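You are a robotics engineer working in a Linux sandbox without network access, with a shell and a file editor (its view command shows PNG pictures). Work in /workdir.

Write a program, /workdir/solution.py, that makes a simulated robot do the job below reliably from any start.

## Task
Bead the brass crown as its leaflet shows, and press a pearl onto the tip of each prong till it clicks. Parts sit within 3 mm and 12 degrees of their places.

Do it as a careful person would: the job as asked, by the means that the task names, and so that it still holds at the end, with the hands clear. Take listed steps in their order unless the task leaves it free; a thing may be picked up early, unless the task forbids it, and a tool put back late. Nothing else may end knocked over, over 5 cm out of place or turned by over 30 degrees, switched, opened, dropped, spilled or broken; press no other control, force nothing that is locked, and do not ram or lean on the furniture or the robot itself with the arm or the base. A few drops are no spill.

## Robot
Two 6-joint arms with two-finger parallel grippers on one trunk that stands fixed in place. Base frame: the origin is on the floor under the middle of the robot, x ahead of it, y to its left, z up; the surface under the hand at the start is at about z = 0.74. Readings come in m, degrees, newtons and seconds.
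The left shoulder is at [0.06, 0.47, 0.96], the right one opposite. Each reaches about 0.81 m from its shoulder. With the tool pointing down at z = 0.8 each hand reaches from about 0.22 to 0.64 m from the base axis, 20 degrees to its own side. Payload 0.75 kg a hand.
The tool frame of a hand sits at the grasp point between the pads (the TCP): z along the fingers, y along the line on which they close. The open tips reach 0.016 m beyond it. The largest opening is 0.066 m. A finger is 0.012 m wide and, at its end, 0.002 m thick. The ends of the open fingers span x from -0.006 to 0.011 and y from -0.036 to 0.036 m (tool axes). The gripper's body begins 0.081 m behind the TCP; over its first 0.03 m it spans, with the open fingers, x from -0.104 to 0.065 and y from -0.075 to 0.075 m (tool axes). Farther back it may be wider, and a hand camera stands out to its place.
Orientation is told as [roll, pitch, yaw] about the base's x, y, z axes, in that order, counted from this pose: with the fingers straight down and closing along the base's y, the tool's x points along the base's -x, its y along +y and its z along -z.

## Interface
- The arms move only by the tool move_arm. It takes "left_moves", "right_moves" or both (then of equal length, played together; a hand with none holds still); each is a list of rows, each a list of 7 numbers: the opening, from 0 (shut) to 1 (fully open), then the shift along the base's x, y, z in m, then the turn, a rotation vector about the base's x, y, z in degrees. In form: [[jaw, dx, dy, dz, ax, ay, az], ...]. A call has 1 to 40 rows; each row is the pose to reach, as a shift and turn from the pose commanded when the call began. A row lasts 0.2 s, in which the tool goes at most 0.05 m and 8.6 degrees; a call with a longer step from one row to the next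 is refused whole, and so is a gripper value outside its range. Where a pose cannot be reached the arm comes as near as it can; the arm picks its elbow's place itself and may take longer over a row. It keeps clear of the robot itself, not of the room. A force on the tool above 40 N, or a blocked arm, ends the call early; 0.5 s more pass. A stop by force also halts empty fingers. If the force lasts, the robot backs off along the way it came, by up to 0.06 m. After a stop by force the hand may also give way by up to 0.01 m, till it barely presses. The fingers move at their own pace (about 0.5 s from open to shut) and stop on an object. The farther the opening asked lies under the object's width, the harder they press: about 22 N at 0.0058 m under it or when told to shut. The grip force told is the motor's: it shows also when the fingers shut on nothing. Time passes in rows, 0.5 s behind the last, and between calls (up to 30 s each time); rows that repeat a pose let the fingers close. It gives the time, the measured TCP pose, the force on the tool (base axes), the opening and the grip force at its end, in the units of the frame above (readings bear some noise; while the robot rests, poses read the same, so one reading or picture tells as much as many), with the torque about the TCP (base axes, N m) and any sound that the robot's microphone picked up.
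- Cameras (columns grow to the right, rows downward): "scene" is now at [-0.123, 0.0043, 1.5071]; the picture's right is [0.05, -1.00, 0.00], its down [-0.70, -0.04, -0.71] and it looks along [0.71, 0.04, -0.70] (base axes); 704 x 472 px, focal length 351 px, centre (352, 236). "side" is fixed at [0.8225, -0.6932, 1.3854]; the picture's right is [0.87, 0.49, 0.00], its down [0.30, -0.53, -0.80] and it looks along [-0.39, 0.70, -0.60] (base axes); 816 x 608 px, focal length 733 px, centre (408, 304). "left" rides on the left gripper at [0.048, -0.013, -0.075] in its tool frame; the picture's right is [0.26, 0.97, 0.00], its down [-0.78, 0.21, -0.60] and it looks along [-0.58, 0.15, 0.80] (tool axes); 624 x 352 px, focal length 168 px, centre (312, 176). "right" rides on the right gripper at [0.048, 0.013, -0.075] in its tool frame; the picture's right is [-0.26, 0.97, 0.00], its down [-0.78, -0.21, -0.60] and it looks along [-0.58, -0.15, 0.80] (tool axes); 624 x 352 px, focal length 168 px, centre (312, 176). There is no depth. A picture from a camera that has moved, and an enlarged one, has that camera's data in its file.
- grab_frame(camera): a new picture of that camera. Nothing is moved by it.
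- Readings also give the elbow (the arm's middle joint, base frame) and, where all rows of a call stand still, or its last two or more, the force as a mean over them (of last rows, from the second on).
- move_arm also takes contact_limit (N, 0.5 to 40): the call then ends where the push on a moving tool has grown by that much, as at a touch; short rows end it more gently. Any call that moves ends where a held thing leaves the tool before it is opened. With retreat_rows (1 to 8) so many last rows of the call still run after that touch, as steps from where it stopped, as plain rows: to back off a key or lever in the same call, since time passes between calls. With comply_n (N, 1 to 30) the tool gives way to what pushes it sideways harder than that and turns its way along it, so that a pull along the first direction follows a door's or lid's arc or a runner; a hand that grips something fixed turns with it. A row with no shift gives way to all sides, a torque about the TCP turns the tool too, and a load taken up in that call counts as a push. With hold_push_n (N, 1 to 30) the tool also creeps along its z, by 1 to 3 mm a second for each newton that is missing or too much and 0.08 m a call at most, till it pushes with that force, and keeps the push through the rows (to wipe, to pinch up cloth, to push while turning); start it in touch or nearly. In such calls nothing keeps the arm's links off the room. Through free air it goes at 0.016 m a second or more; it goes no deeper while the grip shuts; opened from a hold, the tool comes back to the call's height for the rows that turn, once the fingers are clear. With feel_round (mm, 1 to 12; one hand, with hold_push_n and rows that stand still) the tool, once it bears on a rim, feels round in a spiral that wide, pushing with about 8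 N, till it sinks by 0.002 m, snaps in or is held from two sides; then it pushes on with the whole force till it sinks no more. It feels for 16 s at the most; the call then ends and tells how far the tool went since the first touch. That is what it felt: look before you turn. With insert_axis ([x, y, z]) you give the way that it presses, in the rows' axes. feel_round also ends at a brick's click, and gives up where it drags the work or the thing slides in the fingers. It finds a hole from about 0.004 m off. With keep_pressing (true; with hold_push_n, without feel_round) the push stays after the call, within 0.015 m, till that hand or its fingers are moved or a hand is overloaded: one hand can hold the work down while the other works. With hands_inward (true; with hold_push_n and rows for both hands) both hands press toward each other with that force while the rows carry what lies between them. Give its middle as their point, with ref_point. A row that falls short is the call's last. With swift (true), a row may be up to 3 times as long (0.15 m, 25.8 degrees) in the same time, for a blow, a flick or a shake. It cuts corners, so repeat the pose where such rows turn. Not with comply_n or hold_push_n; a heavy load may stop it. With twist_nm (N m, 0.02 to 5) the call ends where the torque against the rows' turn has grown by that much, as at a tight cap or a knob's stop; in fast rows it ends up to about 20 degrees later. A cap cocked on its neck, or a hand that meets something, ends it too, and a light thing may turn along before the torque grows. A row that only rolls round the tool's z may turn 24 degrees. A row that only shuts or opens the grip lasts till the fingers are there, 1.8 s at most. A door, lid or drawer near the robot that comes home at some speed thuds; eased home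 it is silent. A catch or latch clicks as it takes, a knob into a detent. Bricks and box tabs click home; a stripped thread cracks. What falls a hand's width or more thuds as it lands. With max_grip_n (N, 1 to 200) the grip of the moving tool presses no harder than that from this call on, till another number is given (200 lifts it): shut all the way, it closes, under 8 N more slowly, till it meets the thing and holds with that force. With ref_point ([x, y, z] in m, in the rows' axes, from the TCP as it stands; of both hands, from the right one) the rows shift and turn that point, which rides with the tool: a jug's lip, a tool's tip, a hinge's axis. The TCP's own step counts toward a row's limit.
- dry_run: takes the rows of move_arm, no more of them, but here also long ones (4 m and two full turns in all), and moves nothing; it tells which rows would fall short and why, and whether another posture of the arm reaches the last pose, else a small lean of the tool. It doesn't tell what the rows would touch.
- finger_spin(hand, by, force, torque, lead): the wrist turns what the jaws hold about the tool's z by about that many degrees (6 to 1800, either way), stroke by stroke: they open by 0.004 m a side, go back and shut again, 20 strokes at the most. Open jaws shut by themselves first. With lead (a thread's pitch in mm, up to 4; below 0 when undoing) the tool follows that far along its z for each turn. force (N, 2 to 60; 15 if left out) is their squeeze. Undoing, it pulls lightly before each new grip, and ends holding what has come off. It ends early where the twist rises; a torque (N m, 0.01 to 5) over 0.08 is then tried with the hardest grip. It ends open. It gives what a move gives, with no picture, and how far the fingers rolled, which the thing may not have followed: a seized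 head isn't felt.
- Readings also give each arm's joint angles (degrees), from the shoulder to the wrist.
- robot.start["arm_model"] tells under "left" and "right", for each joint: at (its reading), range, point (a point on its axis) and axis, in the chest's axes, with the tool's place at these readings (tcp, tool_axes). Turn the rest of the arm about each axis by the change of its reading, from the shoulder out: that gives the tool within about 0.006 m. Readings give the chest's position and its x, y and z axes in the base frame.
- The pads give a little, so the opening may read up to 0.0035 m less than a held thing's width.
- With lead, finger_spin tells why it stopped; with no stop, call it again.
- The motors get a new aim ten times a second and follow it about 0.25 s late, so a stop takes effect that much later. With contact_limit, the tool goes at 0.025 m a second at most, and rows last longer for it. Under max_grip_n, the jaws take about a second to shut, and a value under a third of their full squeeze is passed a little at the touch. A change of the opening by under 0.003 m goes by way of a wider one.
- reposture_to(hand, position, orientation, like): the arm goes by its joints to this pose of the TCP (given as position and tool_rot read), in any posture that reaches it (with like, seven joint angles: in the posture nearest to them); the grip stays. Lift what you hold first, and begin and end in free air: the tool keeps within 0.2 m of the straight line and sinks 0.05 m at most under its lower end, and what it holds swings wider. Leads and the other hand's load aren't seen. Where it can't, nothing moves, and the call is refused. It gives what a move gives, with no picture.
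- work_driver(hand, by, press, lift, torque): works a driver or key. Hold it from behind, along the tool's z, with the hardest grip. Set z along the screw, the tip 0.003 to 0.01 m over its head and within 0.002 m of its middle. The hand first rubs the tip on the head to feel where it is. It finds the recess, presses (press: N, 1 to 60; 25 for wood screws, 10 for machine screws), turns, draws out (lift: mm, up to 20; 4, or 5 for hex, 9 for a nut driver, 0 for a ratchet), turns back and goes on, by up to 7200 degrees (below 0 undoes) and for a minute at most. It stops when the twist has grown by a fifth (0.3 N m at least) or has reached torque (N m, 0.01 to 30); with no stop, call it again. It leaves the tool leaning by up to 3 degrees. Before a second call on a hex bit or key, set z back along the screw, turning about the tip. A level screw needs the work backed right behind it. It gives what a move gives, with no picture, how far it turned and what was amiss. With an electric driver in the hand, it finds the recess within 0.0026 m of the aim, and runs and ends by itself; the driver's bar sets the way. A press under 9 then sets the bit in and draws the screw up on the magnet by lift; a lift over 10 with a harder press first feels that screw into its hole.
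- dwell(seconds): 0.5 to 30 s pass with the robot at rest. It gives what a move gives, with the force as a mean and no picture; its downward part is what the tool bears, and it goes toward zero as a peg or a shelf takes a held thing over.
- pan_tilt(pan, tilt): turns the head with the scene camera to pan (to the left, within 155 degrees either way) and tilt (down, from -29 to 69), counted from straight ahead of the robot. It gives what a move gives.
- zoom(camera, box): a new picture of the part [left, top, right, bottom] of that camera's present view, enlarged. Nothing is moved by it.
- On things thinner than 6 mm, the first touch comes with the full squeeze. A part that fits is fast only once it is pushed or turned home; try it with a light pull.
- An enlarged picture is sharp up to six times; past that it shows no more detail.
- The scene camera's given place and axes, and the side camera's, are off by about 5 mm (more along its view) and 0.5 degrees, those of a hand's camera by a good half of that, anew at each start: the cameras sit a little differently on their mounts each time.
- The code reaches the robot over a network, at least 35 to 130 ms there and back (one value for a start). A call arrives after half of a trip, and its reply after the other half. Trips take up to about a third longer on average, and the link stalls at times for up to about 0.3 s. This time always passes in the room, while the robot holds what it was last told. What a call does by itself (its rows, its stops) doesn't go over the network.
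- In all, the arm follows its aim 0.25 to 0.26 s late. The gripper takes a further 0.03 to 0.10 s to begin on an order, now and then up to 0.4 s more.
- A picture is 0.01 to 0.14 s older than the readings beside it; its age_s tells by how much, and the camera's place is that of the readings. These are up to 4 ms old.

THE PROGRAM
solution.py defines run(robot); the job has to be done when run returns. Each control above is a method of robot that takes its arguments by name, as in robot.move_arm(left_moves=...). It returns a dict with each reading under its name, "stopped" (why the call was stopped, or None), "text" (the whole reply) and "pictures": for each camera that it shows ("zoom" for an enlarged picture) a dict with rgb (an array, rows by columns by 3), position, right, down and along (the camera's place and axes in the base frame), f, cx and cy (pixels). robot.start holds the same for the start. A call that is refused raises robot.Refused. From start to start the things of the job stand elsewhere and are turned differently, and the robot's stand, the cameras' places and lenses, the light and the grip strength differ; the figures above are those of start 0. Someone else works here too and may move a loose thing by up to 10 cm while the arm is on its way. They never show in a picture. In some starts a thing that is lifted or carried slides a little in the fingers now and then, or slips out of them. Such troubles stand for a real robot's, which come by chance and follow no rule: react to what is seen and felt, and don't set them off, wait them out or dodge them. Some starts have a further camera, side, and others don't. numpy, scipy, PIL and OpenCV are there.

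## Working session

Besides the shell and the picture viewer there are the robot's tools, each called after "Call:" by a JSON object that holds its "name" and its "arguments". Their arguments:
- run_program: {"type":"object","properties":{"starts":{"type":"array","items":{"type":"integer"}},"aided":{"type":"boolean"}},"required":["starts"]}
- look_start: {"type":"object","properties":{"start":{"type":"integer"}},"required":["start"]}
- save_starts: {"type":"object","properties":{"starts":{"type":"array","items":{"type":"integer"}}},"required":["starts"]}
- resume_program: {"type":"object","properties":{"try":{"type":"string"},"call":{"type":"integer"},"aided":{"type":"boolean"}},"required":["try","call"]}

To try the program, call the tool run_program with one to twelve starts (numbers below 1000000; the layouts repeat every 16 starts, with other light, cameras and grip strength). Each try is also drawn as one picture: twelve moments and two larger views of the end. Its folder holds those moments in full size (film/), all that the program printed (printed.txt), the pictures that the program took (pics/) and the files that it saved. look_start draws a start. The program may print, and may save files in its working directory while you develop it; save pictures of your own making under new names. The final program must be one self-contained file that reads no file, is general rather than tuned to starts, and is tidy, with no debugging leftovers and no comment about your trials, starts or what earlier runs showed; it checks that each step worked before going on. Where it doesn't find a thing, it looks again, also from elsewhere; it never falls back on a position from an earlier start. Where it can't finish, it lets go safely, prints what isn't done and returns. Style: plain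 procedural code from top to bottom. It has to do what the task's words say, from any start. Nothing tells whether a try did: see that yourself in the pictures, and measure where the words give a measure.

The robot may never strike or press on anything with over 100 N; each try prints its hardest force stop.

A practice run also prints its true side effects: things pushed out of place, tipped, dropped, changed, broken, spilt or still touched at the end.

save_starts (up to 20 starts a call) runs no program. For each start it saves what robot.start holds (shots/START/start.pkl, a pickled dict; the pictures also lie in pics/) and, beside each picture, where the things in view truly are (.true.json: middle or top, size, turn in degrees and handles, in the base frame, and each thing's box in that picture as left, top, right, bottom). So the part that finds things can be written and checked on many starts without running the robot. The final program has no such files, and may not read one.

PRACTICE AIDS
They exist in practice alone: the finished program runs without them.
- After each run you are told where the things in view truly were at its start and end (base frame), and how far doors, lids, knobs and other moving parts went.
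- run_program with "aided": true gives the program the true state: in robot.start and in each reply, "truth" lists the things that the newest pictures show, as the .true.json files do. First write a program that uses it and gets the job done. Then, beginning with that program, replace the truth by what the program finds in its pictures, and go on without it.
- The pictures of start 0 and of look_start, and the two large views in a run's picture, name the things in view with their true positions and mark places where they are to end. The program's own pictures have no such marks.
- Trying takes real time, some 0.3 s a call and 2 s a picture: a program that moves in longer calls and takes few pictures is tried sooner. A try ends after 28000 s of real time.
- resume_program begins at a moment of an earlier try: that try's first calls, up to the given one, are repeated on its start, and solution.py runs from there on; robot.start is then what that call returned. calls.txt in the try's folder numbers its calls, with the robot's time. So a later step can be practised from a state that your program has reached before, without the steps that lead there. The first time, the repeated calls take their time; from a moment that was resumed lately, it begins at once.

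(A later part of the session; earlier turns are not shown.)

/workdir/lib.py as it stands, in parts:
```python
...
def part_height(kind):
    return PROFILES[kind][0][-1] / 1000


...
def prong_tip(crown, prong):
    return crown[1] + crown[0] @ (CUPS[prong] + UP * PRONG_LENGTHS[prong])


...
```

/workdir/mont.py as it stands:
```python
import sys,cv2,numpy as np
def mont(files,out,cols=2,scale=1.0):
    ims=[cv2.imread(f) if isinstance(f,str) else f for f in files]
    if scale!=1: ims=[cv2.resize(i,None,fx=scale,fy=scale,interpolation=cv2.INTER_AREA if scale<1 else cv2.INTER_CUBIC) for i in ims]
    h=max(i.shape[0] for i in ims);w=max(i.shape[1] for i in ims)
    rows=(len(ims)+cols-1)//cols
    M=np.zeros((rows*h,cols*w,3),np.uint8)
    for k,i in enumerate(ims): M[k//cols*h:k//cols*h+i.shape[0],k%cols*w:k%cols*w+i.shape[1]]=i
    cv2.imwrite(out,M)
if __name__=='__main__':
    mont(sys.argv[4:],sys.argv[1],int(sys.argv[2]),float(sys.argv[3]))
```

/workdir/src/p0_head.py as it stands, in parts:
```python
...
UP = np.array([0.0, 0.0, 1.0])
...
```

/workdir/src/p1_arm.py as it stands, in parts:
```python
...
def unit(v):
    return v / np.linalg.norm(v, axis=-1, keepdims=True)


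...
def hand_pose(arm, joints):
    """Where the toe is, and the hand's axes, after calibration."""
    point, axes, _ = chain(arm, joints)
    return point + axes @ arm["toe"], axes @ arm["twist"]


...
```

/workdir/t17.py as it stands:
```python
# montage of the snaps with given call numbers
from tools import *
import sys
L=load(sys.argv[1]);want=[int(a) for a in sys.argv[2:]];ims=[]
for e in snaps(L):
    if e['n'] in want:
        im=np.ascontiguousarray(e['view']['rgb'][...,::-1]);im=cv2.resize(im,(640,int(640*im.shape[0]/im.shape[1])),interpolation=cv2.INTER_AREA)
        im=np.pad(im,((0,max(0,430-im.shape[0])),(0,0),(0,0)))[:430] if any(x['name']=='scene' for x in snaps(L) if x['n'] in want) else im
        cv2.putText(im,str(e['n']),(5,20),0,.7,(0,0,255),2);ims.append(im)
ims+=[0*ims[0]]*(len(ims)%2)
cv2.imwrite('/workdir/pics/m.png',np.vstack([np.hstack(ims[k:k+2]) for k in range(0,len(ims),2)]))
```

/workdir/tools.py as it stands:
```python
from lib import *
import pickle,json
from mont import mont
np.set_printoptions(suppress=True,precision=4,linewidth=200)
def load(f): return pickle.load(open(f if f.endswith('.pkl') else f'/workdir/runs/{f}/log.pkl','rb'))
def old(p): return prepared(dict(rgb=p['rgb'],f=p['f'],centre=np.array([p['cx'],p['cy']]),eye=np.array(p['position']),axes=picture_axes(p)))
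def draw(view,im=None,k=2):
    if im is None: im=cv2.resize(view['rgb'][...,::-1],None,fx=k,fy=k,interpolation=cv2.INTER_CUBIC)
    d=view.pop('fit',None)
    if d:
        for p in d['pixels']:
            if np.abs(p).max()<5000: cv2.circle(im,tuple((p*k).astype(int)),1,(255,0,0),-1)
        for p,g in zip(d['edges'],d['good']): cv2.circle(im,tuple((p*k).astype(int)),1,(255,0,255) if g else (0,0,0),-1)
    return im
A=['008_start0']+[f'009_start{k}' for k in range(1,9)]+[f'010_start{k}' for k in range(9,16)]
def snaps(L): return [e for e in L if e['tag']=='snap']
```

View /workdir/pics/m.png

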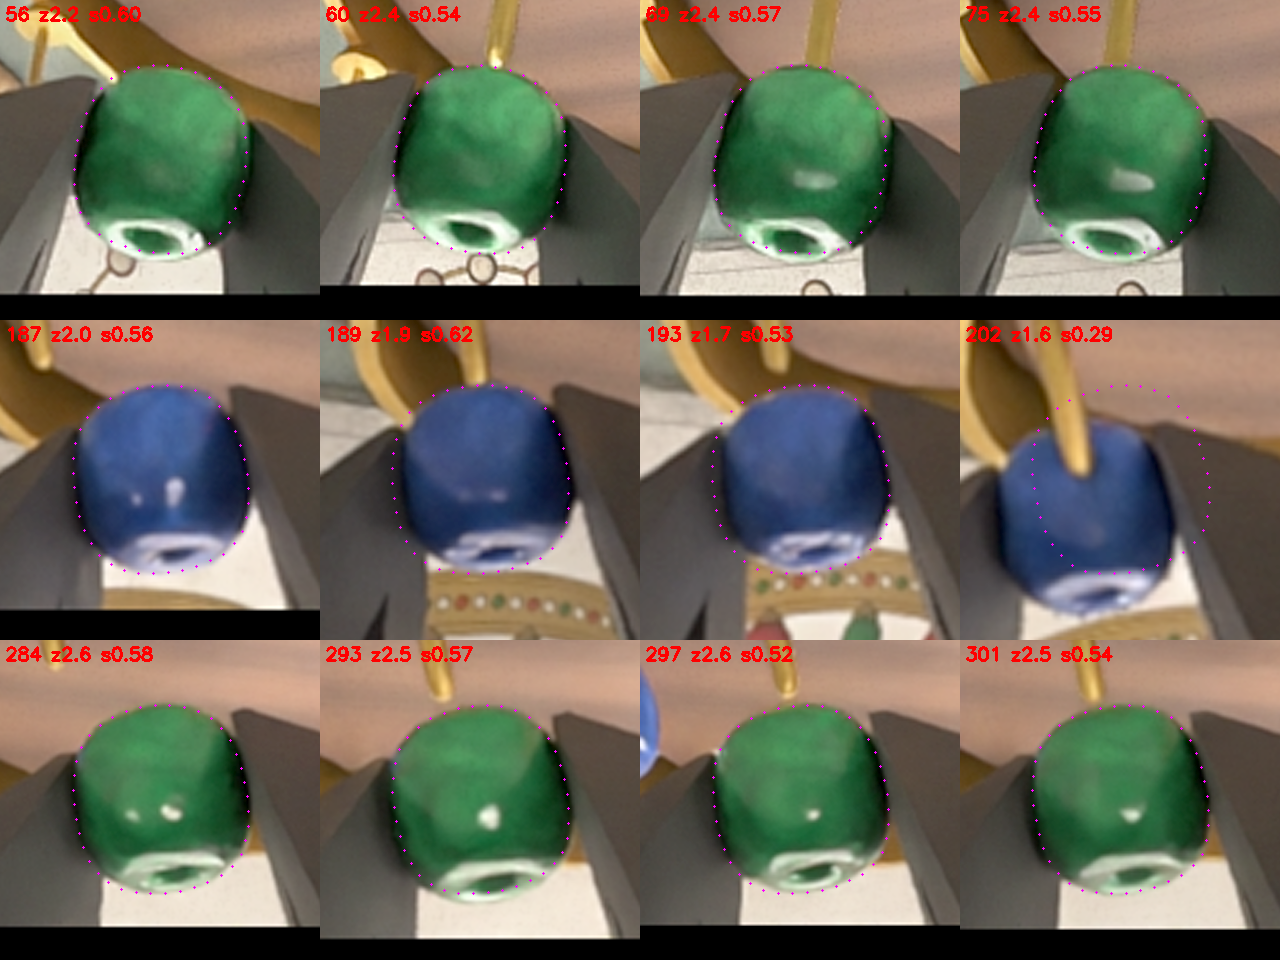

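View /workdir/pics/m2.png

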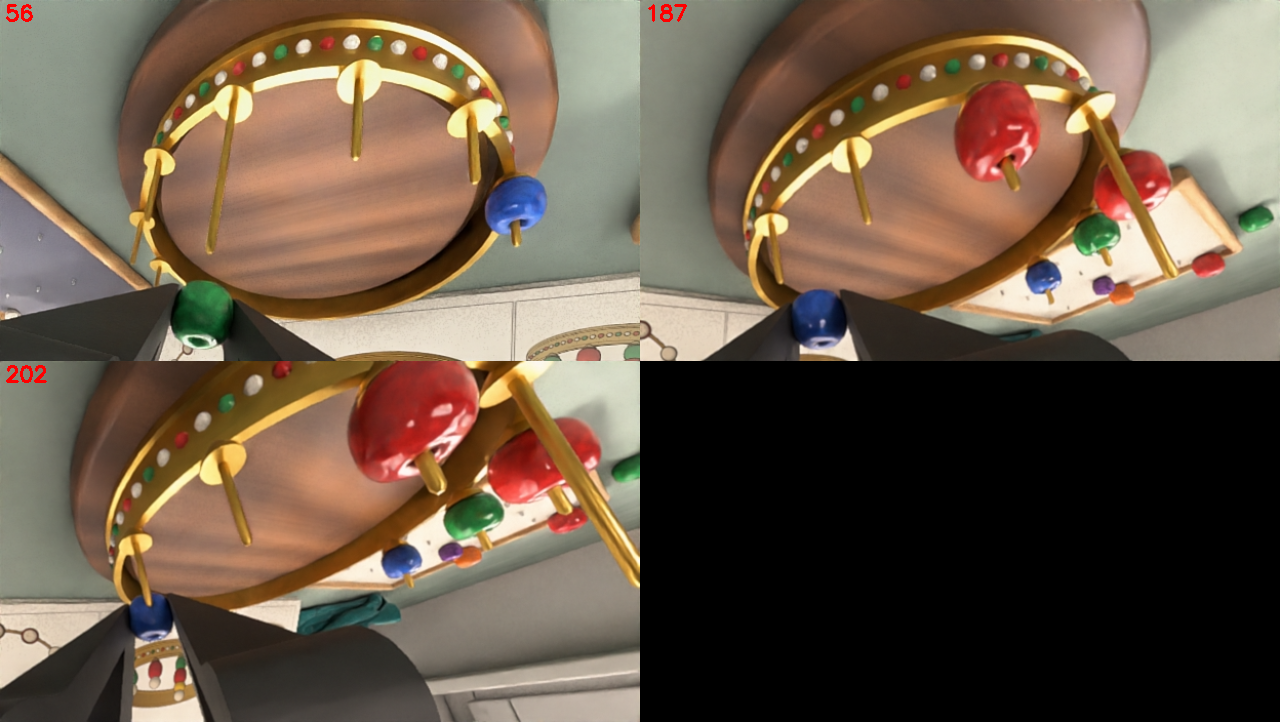

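```bash
cd /workdir && cut -c1-100 runs/014_start3/say.txt | grep -v "see \|before grip\|gap " | sed -n '3,28p;52,75p;88,130p'
```

```text
  13 survey pe80 pe74 pe74 pe73 pe73 pe73 pe72 re64 re64 re61 or60 bl60 gr59 bl59 ye59 pu59 gr55 gr4
  18 PLAN left green [453.0 377.7 740.0] 3 tilt 38 room 0.0255 0.0075
  29 over [1.3 1.9 8.6] held [-1.5 0.6 3.4]
  33 over [0.5 0.2 1.8] held [-2.3 0.2 4.2]
  35 aligned [0.0 -0.4 3.0]
  37 lowered [1.6 -0.8 -2.7] held [-2.1 0.3 4.1]
  47 over [-0.4 0.3 2.9] held [-2.2 0.2 4.1]
  48 aligned [-1.4 -0.4 2.5]
  50 lowered [-1.4 0.5 -2.6] held [-2.0 0.2 3.7]
  56 over [0.5 0.0 3.3] held [-1.7 0.4 3.6]
  56 aligned [0.5 0.0 3.3]
  58 lowered [3.0 -0.0 -4.0] held [-2.2 0.2 4.0]
  62 over [0.2 0.7 3.2] held [-2.4 0.3 4.3]
  68 aligned [-1.7 0.4 2.8]
  70 lowered [-0.9 0.3 -3.3] held [-2.5 0.4 4.6]
  73 PLAN left red [463.0 438.0 740.0] 2 tilt 38 room 0.0275 0.0083
  85 over [-6.6 0.9 6.2] held [-0.1 -0.1 0.3]
  90 over [-0.0 -0.2 3.6] held [0.0 0.2 0.3]
  90 aligned [-0.0 -0.2 3.6]
  92 lowered [-0.9 0.2 -6.0] held [0.2 0.1 -0.1]
  95 PLAN left green [425.5 317.6 740.0] 1 tilt 38 room 0.0109 0.0084
  96 stopped: None time: 173.3
left_position: [0.4533, 0.2958, 0.8369]
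left_tool_rot: [-2.4, -36.6, -19.7]
left_force: [10.1, -4.7, -6.4]
left_torque: [0.1, 0.08, -0.03]
 177 over [3.8 -0.2 1.1] held [-2.4 0.1 5.5]
 181 over [-0.2 0.7 2.2] held [-2.3 0.0 5.3]
 183 aligned [-0.3 -0.1 3.4]
 185 lowered [-0.3 -0.1 -4.9] held [-1.2 -0.0 3.4]
 188 PLAN left green [438.8 147.1 740.0] 5 tilt 34 room 0.0344 0.0052
 200 over [3.4 0.6 7.9] held [-1.4 -0.1 3.8]
 206 over [3.0 1.6 1.0] held [-3.2 0.9 7.7]
 214 over [1.8 -0.1 1.9] held [-4.0 0.9 9.6]
 216 aligned [0.4 0.2 2.1]
 218 lowered [-5.8 0.5 -4.4] held [-1.6 0.6 4.4]
 227 over [3.5 -0.3 0.0] held [-3.5 0.8 8.8]
 230 over [-1.4 -0.3 3.7] held [-3.7 0.8 8.9]
 230 aligned [-1.4 -0.3 3.7]
 232 lowered [-3.4 0.0 -5.2] held [-2.5 0.9 6.8]
 241 over [-1.2 -0.7 4.7] held [-1.6 0.4 4.2]
 246 over [3.0 0.4 1.5] held [-2.4 0.8 6.2]
 250 over [-0.3 0.5 3.7] held [-2.0 0.5 4.8]
 252 aligned [1.1 0.0 1.9]
 254 lowered [5.7 0.0 -5.2] held [-3.8 1.3 9.0]
 260 over [-1.4 0.4 1.4] held [-4.1 0.3 9.2]
 262 aligned [-2.5 -0.4 2.6]
 264 lowered [-9.1 -0.2 -7.1] held [-1.9 0.3 5.0]
 267 over [2.5 -0.8 3.8] held [-1.6 0.4 4.9]
 269 aligned [2.1 0.5 2.7]
 300 PLAN left blue [638.7 242.7 746.0] [415.0 105.0 740.0] tilt 46 room 0.0010 0.0134
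 312 lowered -0.0069
 313 lowered -0.0050
 314 lowered -0.0000
 316 PLAN right blue [415.0 105.0 740.0] 6 tilt 38 room 0.0134 0.0041
 328 over [0.5 -2.0 10.4] held [-0.6 -0.4 2.5]
 332 over [0.8 -0.3 3.1] held [-0.9 -0.5 2.9]
 333 aligned [-0.5 -0.1 2.4]
 335 lowered [-0.1 0.3 -1.7] held [-0.8 -0.1 2.5]
 341 over [4.9 -0.7 -0.7] held [-3.1 -0.8 8.4]
 345 over [-6.6 0.9 5.9] held [-0.9 -0.2 2.3]
 348 over [-1.1 -0.1 2.4] held [-0.8 -0.4 2.2]
 348 aligned [-1.1 -0.1 2.4]
 350 lowered [-0.8 0.2 -1.8] held [-0.4 -0.0 1.5]
 354 over [1.1 -0.7 2.0] held [-0.7 -0.5 2.1]
 363 over [1.1 -0.4 2.7] held [-0.5 -0.7 2.0]
 363 aligned [1.1 -0.4 2.7]
 365 lowered [0.1 -0.3 -7.4] held [-0.9 -0.3 2.3]
 370 NOT SEEN 3 green 0.0000
 370 PLAN left red [337.6 328.1 740.0] 3 tilt 38 room 0.0275 0.0080
 379 over [0.9 -1.3 9.8] held [-2.2 -0.1 3.4]
 383 over [-2.2 -0.6 4.1] held [-0.7 -0.4 0.9]
 387 over [-0.5 -0.0 2.3] held [-0.8 -0.3 1.1]
 387 aligned [-0.5 -0.0 2.3]
 389 lowered [-1.5 -0.3 -6.3] held [-1.3 -0.5 1.7]
 394 NOT SEEN 3 green 0.0000
 394 PLAN left yellow [638.2 458.4 740.0] 3 tilt 38 room 0.0275 0.0233
 406 over [-3.2 0.0 9.2] held [1.1 -0.1 -0.3]
 409 over [-0.3 -0.2 3.5] held [1.5 -0.1 -1.0]
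 409 aligned [-0.3 -0.2 3.5]
 411 lowered [-0.2 0.2 -7.5] held [0.3 -0.1 1.6]
 416 NOT SEEN 3 green 0.0000
 416 NOT SEEN 3 red 0.0000
 416 NOT SEEN 3 yellow 0.2955
 416 PLAN right pearl [605.8 -350.6 740.0] 3 tilt 38 room 0.0275 0.0291
 428 over [-4.4 -1.7 8.8] held [1.5 0.1 -0.1]
 431 over [-1.1 -0.3 4.0] held [1.8 -0.1 -0.6]
 439 aligned [0.2 0.2 3.2]
 441 lowered [-0.2 -0.0 -5.9] held [1.3 -0.1 0.3]
 442 pressed  [-6.6, -8.1, 5.2]
 443 pressed  [-8.9, -12.0, 8.2]
 444 pressed  [-2.5, -3.3, 12.1]
 445 pressed  [-5.1, -6.6, 13.7]
```

```bash
cd /workdir && cut -c1-100 runs/014_start14/say.txt | grep -v "see \|before grip\|gap \|aligned\|lowered -0\|lowered 0" | awk '$1<80 || ($1>300 && $1<700)' | head -120
```

```text
   2 fingers left 98 122 [4.0 0.1 -3.0]
   5 fingers right 114 118 [-3.5 -0.4 1.1]
  13 survey pe85 pe84 pe81 pe81 pe81 pe80 pe76 re72 bl69 pu69 gr68 re67 gr66 gr66 re66 ye61 bl60 or5
  18 PLAN left red [582.2 443.4 740.0] 2 tilt 38 room 0.0141 0.0083
  31 over [-2.5 1.9 10.7] held [0.2 -0.3 1.0]
  36 over [-1.0 -0.4 2.2] held [0.5 -0.2 0.3]
  39 lowered [0.6 -0.1 -1.2] held [0.2 -0.2 1.2]
  42 over [-1.2 -0.4 2.1] held [0.2 -0.3 1.2]
  44 lowered [-1.7 -0.3 -5.5] held [0.5 -0.3 0.5]
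  47 PLAN left blue [467.7 443.7 740.0] 0 tilt 38 room 0.0275 0.0066
  57 over [-3.2 -1.4 13.3] held [0.1 0.1 0.0]
  61 over [1.1 0.7 3.4] held [-0.0 0.4 0.6]
  66 lowered [0.1 -0.7 -6.2] held [-0.2 -0.0 0.4]
  69 PLAN left green [372.3 270.4 740.0] 3 tilt 38 room 0.0275 0.0046
  71 SETBACK 1 -1.2551
  76 survey pe85 pe84 pe81 pe80 pe80 pe80 pe77 re71 gr67 re67 pu67 gr66 ye60 bl57 or57 gr53
  76 PLAN left green [347.8 346.1 740.0] 3 tilt 38 room 0.0275 0.0045
 302 PLAN left yellow [420.3 318.1 740.0] 3 tilt 38 room 0.0275 0.0232
 313 over [-0.8 0.8 9.7] held [-0.0 0.2 3.2]
 319 over [1.0 0.9 3.6] held [-0.4 0.6 4.2]
 322 lowered [-2.1 -0.9 -0.2] held [1.1 0.1 0.2]
 326 over [1.3 0.4 2.6] held [0.2 0.4 2.7]
 329 lowered [1.8 -0.0 -2.5] held [-0.6 0.6 4.7]
 332 over [-1.8 -0.2 5.1] held [0.6 0.4 1.2]
 336 over [2.4 1.0 2.0] held [0.2 0.7 3.0]
 340 lowered [-0.5 0.2 -4.7] held [0.9 0.5 0.5]
 345 PLAN right pearl [594.7 -223.3 746.0] 3 tilt 38 room 0.0102 0.0293
 354 over [-13.1 0.5 13.5] held [7.1 -0.4 -8.9]
 362 over [-5.3 1.6 6.6] held [7.8 0.7 -14.9]
 366 over [-5.8 0.9 2.8] held [11.0 0.9 -20.0]
 368 over [-3.8 -0.2 2.0] held [13.2 0.4 -24.0]
 384 SETBACK 2 0.6068
 389 survey pe84 pe81 pe81 pe81 pe80 pe78 pe78 pu69 or55
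 389 PLAN right pearl [380.6 -213.5 740.0] 3 tilt 38 room 0.0212 0.0293
 399 over [-5.9 -0.9 7.7] held [1.8 -0.1 -1.1]
 408 over [1.5 -1.8 -0.3] held [1.3 -1.1 1.9]
 414 over [0.6 -0.2 2.5] held [1.7 -1.8 1.9]
 420 lowered [3.0 1.0 -2.0] held [-0.3 -1.6 4.2]
 426 over [-0.4 0.4 3.1] held [-0.0 -1.6 3.9]
 434 lowered [3.4 -0.3 -3.7] held [-1.2 -1.3 5.9]
 442 over [-3.4 0.2 5.2] held [0.4 -1.4 2.8]
 447 over [3.1 -0.1 1.6] held [-0.1 -1.7 4.6]
 449 over [-1.8 -0.2 3.5] held [1.0 -1.7 2.5]
 457 over [-8.9 1.0 7.4] held [7.3 -0.5 -7.6]
 462 over [-12.3 3.2 9.2] held [11.6 2.0 -22.8]
 465 over [-0.2 -1.0 1.0] held [11.8 0.8 -23.0]
 474 over [15.6 -2.0 0.2] held [3.4 -1.3 -9.4]
 483 over [7.7 0.9 -1.8] held [1.6 0.4 -0.9]
 491 over [-14.4 1.2 9.6] held [10.6 1.7 -16.0]
 496 over [-5.9 0.5 3.6] held [13.5 0.9 -22.8]
 504 over [-12.8 0.9 6.1] held [19.5 1.5 -34.4]
 514 SETBACK 3 0.6459
 519 survey pe84 pe82 pe80 pe79 pe79 pe77 pe76 pu66 or54
 519 PLAN right pearl [422.0 -206.5 740.0] 3 tilt 38 room 0.0275 0.0293
 528 over [-8.5 0.2 9.2] held [3.7 0.1 -2.3]
 531 over [-2.8 -1.5 3.9] held [4.9 -1.1 -5.0]
 536 over [-1.5 1.1 5.6] held [4.4 -0.1 -8.9]
 540 over [1.3 0.6 0.9] held [4.2 0.4 -7.3]
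 548 over [0.8 0.0 4.4] held [3.5 0.3 -6.7]
 557 over [6.0 0.2 1.2] held [0.7 0.1 -0.5]
 560 over [9.7 -2.6 -3.0] held [-3.1 -2.3 9.4]
 567 over [-6.4 2.9 7.0] held [-0.5 0.3 1.1]
 573 over [0.7 -0.1 2.8] held [-1.4 0.3 2.8]
 576 lowered [-1.1 0.2 -4.8] held [-0.4 0.4 0.8]
 577 pressed snap [-9.0, -10.4, 3.4]
 579 PLAN right pearl [386.0 -153.9 740.0] 4 tilt 38 room 0.0235 0.0109
 589 over [-1.0 1.2 10.4] held [0.8 0.1 1.4]
 595 over [-0.6 0.4 3.1] held [1.0 0.4 1.0]
 598 lowered [0.1 0.0 -6.0] held [0.8 0.3 1.4]
 599 pressed snap [-8.8, -11.1, 6.7]
 601 PLAN right pearl [421.8 -134.8 740.0] 5 tilt 38 room 0.0275 0.0124
 610 over [-3.4 4.2 10.2] held [-1.0 0.1 0.6]
 613 over [-0.8 1.0 2.4] held [-0.6 0.5 -0.3]
 616 lowered [0.3 0.1 -5.7] held [-0.7 0.5 -0.1]
 617 pressed snap [-9.2, -9.3, 6.1]
 619 PLAN right pearl [469.2 -113.2 740.0] 6 tilt 38 room 0.0179 0.0067
 629 over [-6.8 3.8 7.5] held [0.9 0.3 0.7]
 631 over [0.3 0.7 1.7] held [1.0 0.3 0.9]
 636 lowered [-1.4 0.3 -5.4] held [1.1 0.3 0.4]
 637 pressed snap [-10.9, -9.0, 5.5]
 639 PLAN left pearl [416.8 72.1 740.0] 0 tilt 38 room 0.0275 0.0083
 652 over [-2.1 -1.7 9.3] held [-0.2 -0.0 1.7]
 661 SETBACK 4 1.7115
 666 survey pe82 pe79 pe77 pu68 or55
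 666 PLAN left pearl [455.0 133.7 740.0] 0 tilt 38 room 0.0275 0.0083
 678 over [-13.2 0.2 12.2] held [5.9 -1.1 -7.4]
 683 over [19.9 7.5 -6.7] held [-3.6 5.4 12.6]
 687 over [-11.1 -5.3 7.7] held [1.1 -0.2 0.7]
 689 over [7.0 1.4 -0.8] held [-1.4 0.5 7.2]
 693 over [-0.6 0.2 3.4] held [-1.4 0.3 7.4]
 697 lowered [17.3 5.9 -18.0] held [-5.4 5.4 29.2]
```

```bash
cd /workdir && cat > t19.py <<'E'
# pick-based against prong-based depth of the held part
from tools import *
import sys
out=[]
for r in sys.argv[1:]:
    L=load(r);foot=None;held=None;seq=[]
    for i,e in enumerate(L):
        if e['tag']=='plan': P=e['plan'];seq=[];held=None;hand=e['hand'];feet=[]
        if e['tag']=='snap': s=e
        if e['tag']=='locate': loc=e
        if e['tag']=='crownfit': cr=e['pose']
        if e['tag']=='play': now=e['now']
        if e['tag']=='say':
            w=e['text'].split()
            if w[1]=='see': feet.append(loc['foot']);pick=(s,loc)
            if w[1]=='gap':
                arm=s['arm'];toe,ax=hand_pose(arm,now);held=ax.T@(feet[-1]-toe)
                eye=arm['twist'].T@(arm['eye']-arm['toe']);ray=unit(held+ax.T@UP*part_height(loc['kind'])/2-eye)
                dd=[(ax.T@(f-feet[-1]))@ray for f in feet[:-1]]
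            if w[1] in('over','lowered') and 'held' in w:
                toe,ax=hand_pose(s['arm'],s['arm']['now']);h=ax.T@(loc['foot']-toe);d=(h-held)@ray;perp=(h-held)-d*ray
                tip=prong_tip(cr,P['prong']);hh=part_height(loc['kind'])/2*UP;c=loc['foot']+hh;u=unit(c-s['view']['eye'])
                t=np.linalg.lstsq(np.c_[u,-cr[0][:,2]],tip-c,rcond=None)[0];z=(c+t[0]*u-hh-tip)[2]
                seq.append((w[1],d,perp,d+t[0],z,s['n']))
        if (e['tag']=='plan' or i==len(L)-1): pass
        if e['tag']=='say' and w[1]=='lowered' and 'held' in w:
            k,d,perp,dp,z,n=seq[-1]
            print(r[-7:],n,hand[0],'%-6s'%loc['kind'],P['prong'],'held',(held*1000).round(1),'earlier',(np.array(dd)*1000).round(1),'over',(np.array([q[1] for q in seq if q[0]=='over'][-3:])*1000).round(1),'perp',(np.array([perp[0]/ray[2],perp[1]])*1000).round(1),'| prong %.1f z %.1f'%(dp*1000,z*1000))
E
python3 t19.py 014_start0 014_start12 014_start3 014_start14 | awk '$NF<-4.2' | cut -c1-150
```

```text
_start0 41 l green  3 held [ 0.1 -0.8  1.1] earlier [ 0.3 -0.2] over [ 0.9 -0.2] perp [-0.6  0.4] | prong -0.3 z -5.8
_start0 60 l green  1 held [ 0.6 -0.   1.3] earlier [-0.3] over [0.3 0.4] perp [-0.5 -0.2] | prong 0.1 z -6.1
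_start0 88 l blue   0 held [ 0.3 -1.   0.6] earlier [1.  0.4] over [1.1 1.3] perp [-0.4  0.6] | prong 0.8 z -4.9
_start0 110 l red    2 held [0.2 0.1 2.3] earlier [1.5 0.2] over [ 0.2 -0.1] perp [-1.  -0.6] | prong 0.8 z -6.6
_start0 133 r red    4 held [ 0.4 -0.1  0.9] earlier [1.4] over [0.4 0.3 0.2] perp [-0.1  0.3] | prong 2.2 z -7.2
_start0 158 r blue   6 held [ 0.3 -0.2  2. ] earlier [1.4 0.6] over [0.2 0.1] perp [-0.2  0.1] | prong 0.3 z -7.3
_start0 200 r green  5 held [ 0.3 -1.8  1.3] earlier [-0.4 -0.4] over [-0.7 -1.9] perp [-1.8  1.6] | prong -1.0 z -7.3
start12 39 l blue   0 held [0.8 0.4 1.1] earlier [ 0.2 -0.2] over [-1.3 -1. ] perp [-0.6 -0.6] | prong -0.5 z -7.9
start12 69 l green  3 held [ 0.7 -0.7  0.9] earlier [-0.6 -0.3] over [2.8 0.4] perp [-0.2  0.2] | prong 0.6 z -7.4
start12 102 l green  1 held [1.3 0.3 1.3] earlier [ 1.3 -1. ] over [-0.7 -1.1] perp [-0.9  0.4] | prong 0.2 z -7.4
start12 127 l red    2 held [ 1.3 -0.4  0.9] earlier [1.3 0.1] over [0.3 0.5] perp [-1.2  0.7] | prong 1.5 z -7.2
start12 202 r blue   6 held [1.3 0.3 2.5] earlier [1.2 0.2] over [-0.3 -3.2 -5.7] perp [0.3 3.1] | prong -10.0 z -6.7
start12 307 r green  5 held [-0.2  0.3  1.2] earlier [ 1.4 -0.4] over [ 3.8 -1.1 -0. ] perp [ 0.2 -0.1] | prong 0.1 z -5.4
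start12 349 l red    3 held [-0.8 -0.2  2. ] earlier [-1.2 -1.3] over [-1.8 -2.6 -0.3] perp [ 0.9 -0.1] | prong 1.7 z -7.5
start12 372 l yellow 3 held [0.6 0.2 1.5] earlier [-0.2] over [ 0.2 -1.1] perp [-0.4 -0.1] | prong -0.6 z -7.3
start12 397 r pearl  3 held [0.1 0.3 0.9] earlier [-0.8 -0.5] over [-2.4 -2.2] perp [-0.1 -0.1] | prong -1.1 z -5.8
start12 417 r pearl  4 held [-0.3  0.   1.2] earlier [0.2] over [1.4 0.1] perp [ 0.  -0.1] | prong 0.2 z -6.2
start12 438 r pearl  5 held [ 0.9 -0.7  1. ] earlier [-0.2] over [1.1 0.1] perp [-0.6  0.6] | prong -0.4 z -5.3
start12 502 l pearl  0 held [ 0.8 -0.7  2. ] earlier [-2.8] over [-3.4 -4.3] perp [-1.4  0.8] | prong -3.9 z -6.2
start12 523 l pearl  1 held [-0.  -0.2  1.1] earlier [0.9 0.1] over [-0.3 -0. ] perp [-0.2  0.2] | prong 0.3 z -6.0
start12 543 l pearl  2 held [ 0.8 -1.   1.3] earlier [0.1] over [-0.5 -0.7] perp [0.1 1. ] | prong -0.1 z -6.3
start12 567 r pearl  6 held [0.5 0.6 1.6] earlier [-1.6 -1.1] over [1.3 2.2] perp [-1.2 -0.7] | prong 0.5 z -4.4
_start3 92 l red    2 held [-0.1  0.2  1. ] earlier [0.7] over [-0.7 -0.7] perp [-0.3  0.1] | prong -0.2 z -6.3
_start3 122 l green  1 held [ 1.2 -0.3  0.9] earlier [ 1.7 -0.5] over [ 2.7 -0.6 -0.9] perp [-1.6  0.4] | prong -0.7 z -6.8
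_start3 156 l blue   0 held [ 0.2 -0.7  1.7] earlier [ 0.4 -0.4] over [ 2.  -0.6 -0.1] perp [-1.   0.8] | prong -0.6 z -4.8
_start3 185 l red    4 held [-1.5  0.1  1.9] earlier [0.5] over [-0.7  3.5  3.3] perp [ 0.9 -0.2] | prong 1.5 z -5.0
_start3 218 l green  5 held [0.1 0.3 1.8] earlier [-0.7] over [2.3 6.8 8.8] perp [-0.3 -0.2] | prong 9.6 z -7.7
_start3 232 l green  5 held [0.1 0.3 1.8] earlier [-0.7] over [8.8 7.8 8. ] perp [ 0.  -0.2] | prong 9.6 z -7.2
_start3 264 l green  5 held [0.1 0.3 1.8] earlier [-0.7] over [5.  3.5 8.4] perp [-0.3 -0.6] | prong 14.2 z -12.6
_start3 297 r green  5 held [ 0.4 -0.1  1.3] earlier [0.4] over [-0.6 -0.8] perp [-0.4 -0.2] | prong -0.9 z -4.9
_start3 365 r blue   6 held [-0.2  0.1  1.5] earlier [1.2 0.3] over [1.  0.9 0.7] perp [-0.2 -0.3] | prong 0.9 z -7.3
_start3 389 l red    3 held [-0.9  0.1  2.2] earlier [1.4] over [ 1.6 -1.4 -1.1] perp [-0.6 -0.5] | prong 1.3 z -6.9
_start3 411 l yellow 3 held [0.3 0.2 1.1] earlier [0.5 0.2] over [-1.7 -2.5] perp [ 0.2 -0.3] | prong 0.6 z -7.5
_start3 441 r pearl  3 held [0.9 0.7 1.8] earlier [-0.4] over [-1.9 -2.4] perp [-0.2 -1. ] | prong -1.1 z -6.0
start14 44 l red    2 held [ 0.2 -0.2  1.2] earlier [ 0.5 -0.1] over [-0.2 -0.9  0. ] perp [-0.1 -0. ] | prong 1.1 z -6.2
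start14 66 l blue   0 held [ 0.3 -0.4  0.7] earlier [2.1] over [-0.5  0.1] perp [-0.5  0.4] | prong -0.0 z -6.2
start14 141 l green  1 held [1.2 1.  1.7] earlier [0.1] over [-1.9 -2.8 -1.6] perp [ 0.  -0.6] | prong -1.5 z -5.7
start14 202 l red    4 held [ 0.6 -0.1  1.4] earlier [ 0.  -0.3] over [4.3 3.1 3.3] perp [-0.9 -0.1] | prong 2.8 z -7.5
start14 256 r blue   6 held [0.5 0.4 2.2] earlier [ 1.2 -0. ] over [ 0.4 -0.1  1.7] perp [-0.4 -0.5] | prong 0.1 z -4.8
start14 297 r red    3 held [1.9 0.4 1.7] earlier [0.7 0.7] over [-0.1 -1.   0.4] perp [ 0.6 -0.3] | prong 1.7 z -7.6
start14 340 l yellow 3 held [1.8 0.1 1.3] earlier [0.2] over [2.  0.5 2.3] perp [-1.1  0.4] | prong 0.3 z -5.0
start14 576 r pearl  3 held [-0.5  0.6  1.4] earlier [-0.5] over [ 8.5 -0.3  1.6] perp [-0.2 -0.3] | prong 0.5 z -5.3
start14 598 r pearl  4 held [0.3 0.2 2.4] earlier [-0.1  0.2] over [-1.1 -1.5] perp [-0.1 -0. ] | prong -1.2 z -6.0
start14 616 r pearl  5 held [-0.  -1.6  1.3] earlier [-0.2] over [-0.4 -1.4] perp [-1.4  1.9] | prong -1.5 z -5.6
start14 636 r pearl  6 held [ 1.1 -0.3  1.6] earlier [0.3] over [-0.7 -0.6] perp [-0.6  0.5] | prong 0.4 z -6.0
start14 697 l pearl  0 held [ 1.6 -0.1  1.4] earlier [-0.2] over [-0.5  6.5  6.6] perp [5.9 1.2] | prong 8.8 z -10.2
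start14 836 l pearl  0 held [0.5 0.8 2.3] earlier [-0.2] over [-0.9  0.5] perp [0.4 0.6] | prong -0.3 z -6.2
start14 851 l pearl  0 held [0.5 0.8 2.3] earlier [-0.2] over [ 0.5 -6.7 -6.8] perp [6.3 1.6] | prong -5.0 z -7.8
```

```bash
cd /workdir && python3 t16.py 014_start3 439 449 pearl | cut -c1-200; python3 - <<'E'
from tools import *
L=load('014_start3')
for e in L:
    if e['tag']=='call' and e['n']==96: print(e['r']['text'][-700:])
import collections
for r in (0,3,12,14):
    L=load('014_start%d'%r);print(collections.Counter(str(e['r'].get('heard')) for e in L if e['tag']=='call'))
    w=collections.defaultdict(list)
    for e in L:
        if e['tag']=='call': w[e['name']].append(e['wall'])
    print({k:(len(v),round(np.mean(v),1)) for k,v in w.items()})
E
```

```text
439 move right t742.1 rows3 p[491.1  52.4 858.8] F[10.2, 13.0, -4.6] g13.7  
        pearl [0.669, -0.227, 0.747] tilt 0
        pearl [0.394, 0.027, 0.747] tilt 0
        pearl [0.494, 0.053, 0.844] tilt 2
        pearl [0.504, -0.111, 0.753] tilt 0
        pearl [0.41, -0.228, 0.747] tilt 0
        pearl [0.414, -0.316, 0.747] tilt 0
        pearl [0.626, -0.146, 0.753] tilt 0
   >> aligned [0.2 0.2 3.2]
440 move right t744.2 rows7 p[491.2  52.4 850.4] F[-2.1, -3.5, 5.3] g13.7  
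        pearl [0.494, 0.053, 0.836] tilt 2
441 zoom right t0.0  
   locate share 0.70 like 0.99 [0.487  0.0549 0.8285] [ 0.6  0.8 -0.5]
   crown [0.5629 0.0523 0.7811] 0.86 213
   >> lowered [-0.2 -0.0 -5.9] held [1.3 -0.1 0.3]
442 move right t745.9 rows3 p[491.7  53.3 849.6] F[-6.6, -8.1, 5.2] g13.7  
        pearl [0.494, 0.054, 0.835] tilt 2
   >> pressed  [-6.6, -8.1, 5.2]
443 move right t747.1 rows3 p[491.9  53.4 849.6] F[-8.9, -12.0, 8.2] g13.7  
        pearl [0.494, 0.054, 0.835] tilt 1
   >> pressed  [-8.9, -12.0, 8.2]
444 move right t748.3 rows3 p[492.1  53.5 849.5] F[-2.5, -3.3, 12.1] g13.7  
   >> pressed  [-2.5, -3.3, 12.1]
445 move right t749.5 rows3 p[492.4  53.6 849.1] F[-5.1, -6.6, 13.7] g13.7  
        pearl [0.495, 0.054, 0.835] tilt 0
   >> pressed  [-5.1, -6.6, 13.7]
446 move right t752.0 rows9 p[494.   51.  861.6] F[3.3, 2.2, -11.5] g13.7  
        pearl [0.497, 0.051, 0.847] tilt 4
   travel 0.8500000000000001
447 move right t756.1 rows16 p[400.3  87.8 796.7] F[-7.0, -1.2, 17.8] g21.5  
        pearl [0.398, 0.09, 0.787] tilt 53
   >> SETBACK 3 0.0977
   travel 0.78
9.0, -17.4, 0.4, 20.8]
left_elbow: [0.1805, 0.4178, 1.2368]
left hand out of reach, approached as far as the arm can: row 14 (row 14: the arm can't take that pose from this posture; short by 0.019 m and 1.0 degrees)
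right_position: [0.3088, -0.4743, 0.9657]
right_tool_rot: [0.7, -5.7, -3.7]
right_force: [0.5, -0.4, 0.6]
right_torque: [-0.02, -0.01, 0.02]
right_finger_gap: 0.0658
right_grip_force: 0.0
right_joint angles: [-1.3, -21.6, 0.0, 130.3, 0.5, 65.6, 2.1]
right_elbow: [0.0036, -0.4681, 1.2609]
left joints allow a turn about the tool's z of: [350.0, -340.0]
chest position: [-0.0001, 0.0001, 0.96]
chest axes: [[1.0, 0.0, 0.0], [0.0, 1.0, 0.0], [0.0, 0.0, 1.0]]
head pan, tilt: [0.0, 48.1]
Counter({'None': 341})
{'reposture_to': (4, np.float64(3.1)), 'zoom': (111, np.float64(5.2)), 'move_arm': (224, np.float64(5.1)), 'pan_tilt': (1, np.float64(3.1)), 'grab_frame': (1, np.float64(5.6))}
Counter({'None': 447})
{'reposture_to': (3, np.float64(3.1)), 'zoom': (114, np.float64(4.1)), 'move_arm': (328, np.float64(3.7)), 'pan_tilt': (1, np.float64(3.3)), 'grab_frame': (1, np.float64(5.2))}
Counter({'None': 565, 'snap': 7})
{'reposture_to': (2, np.float64(3.2)), 'zoom': (142, np.float64(4.3)), 'move_arm': (426, np.float64(3.6)), 'pan_tilt': (1, np.float64(2.9)), 'grab_frame': (1, np.float64(5.5))}
Counter({'None': 911, 'snap': 4})
{'reposture_to': (2, np.float64(2.9)), 'zoom': (217, np.float64(4.0)), 'move_arm': (694, np.float64(3.1)), 'pan_tilt': (1, np.float64(3.1)), 'grab_frame': (1, np.float64(5.3))}
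```

```bash
cd /workdir && python3 t17.py 014_start14 354 399 652 678 && cp pics/m.png pics/m2.png && python3 t17.py 014_start3 200 218 232 441
```

```text
(no output)
```

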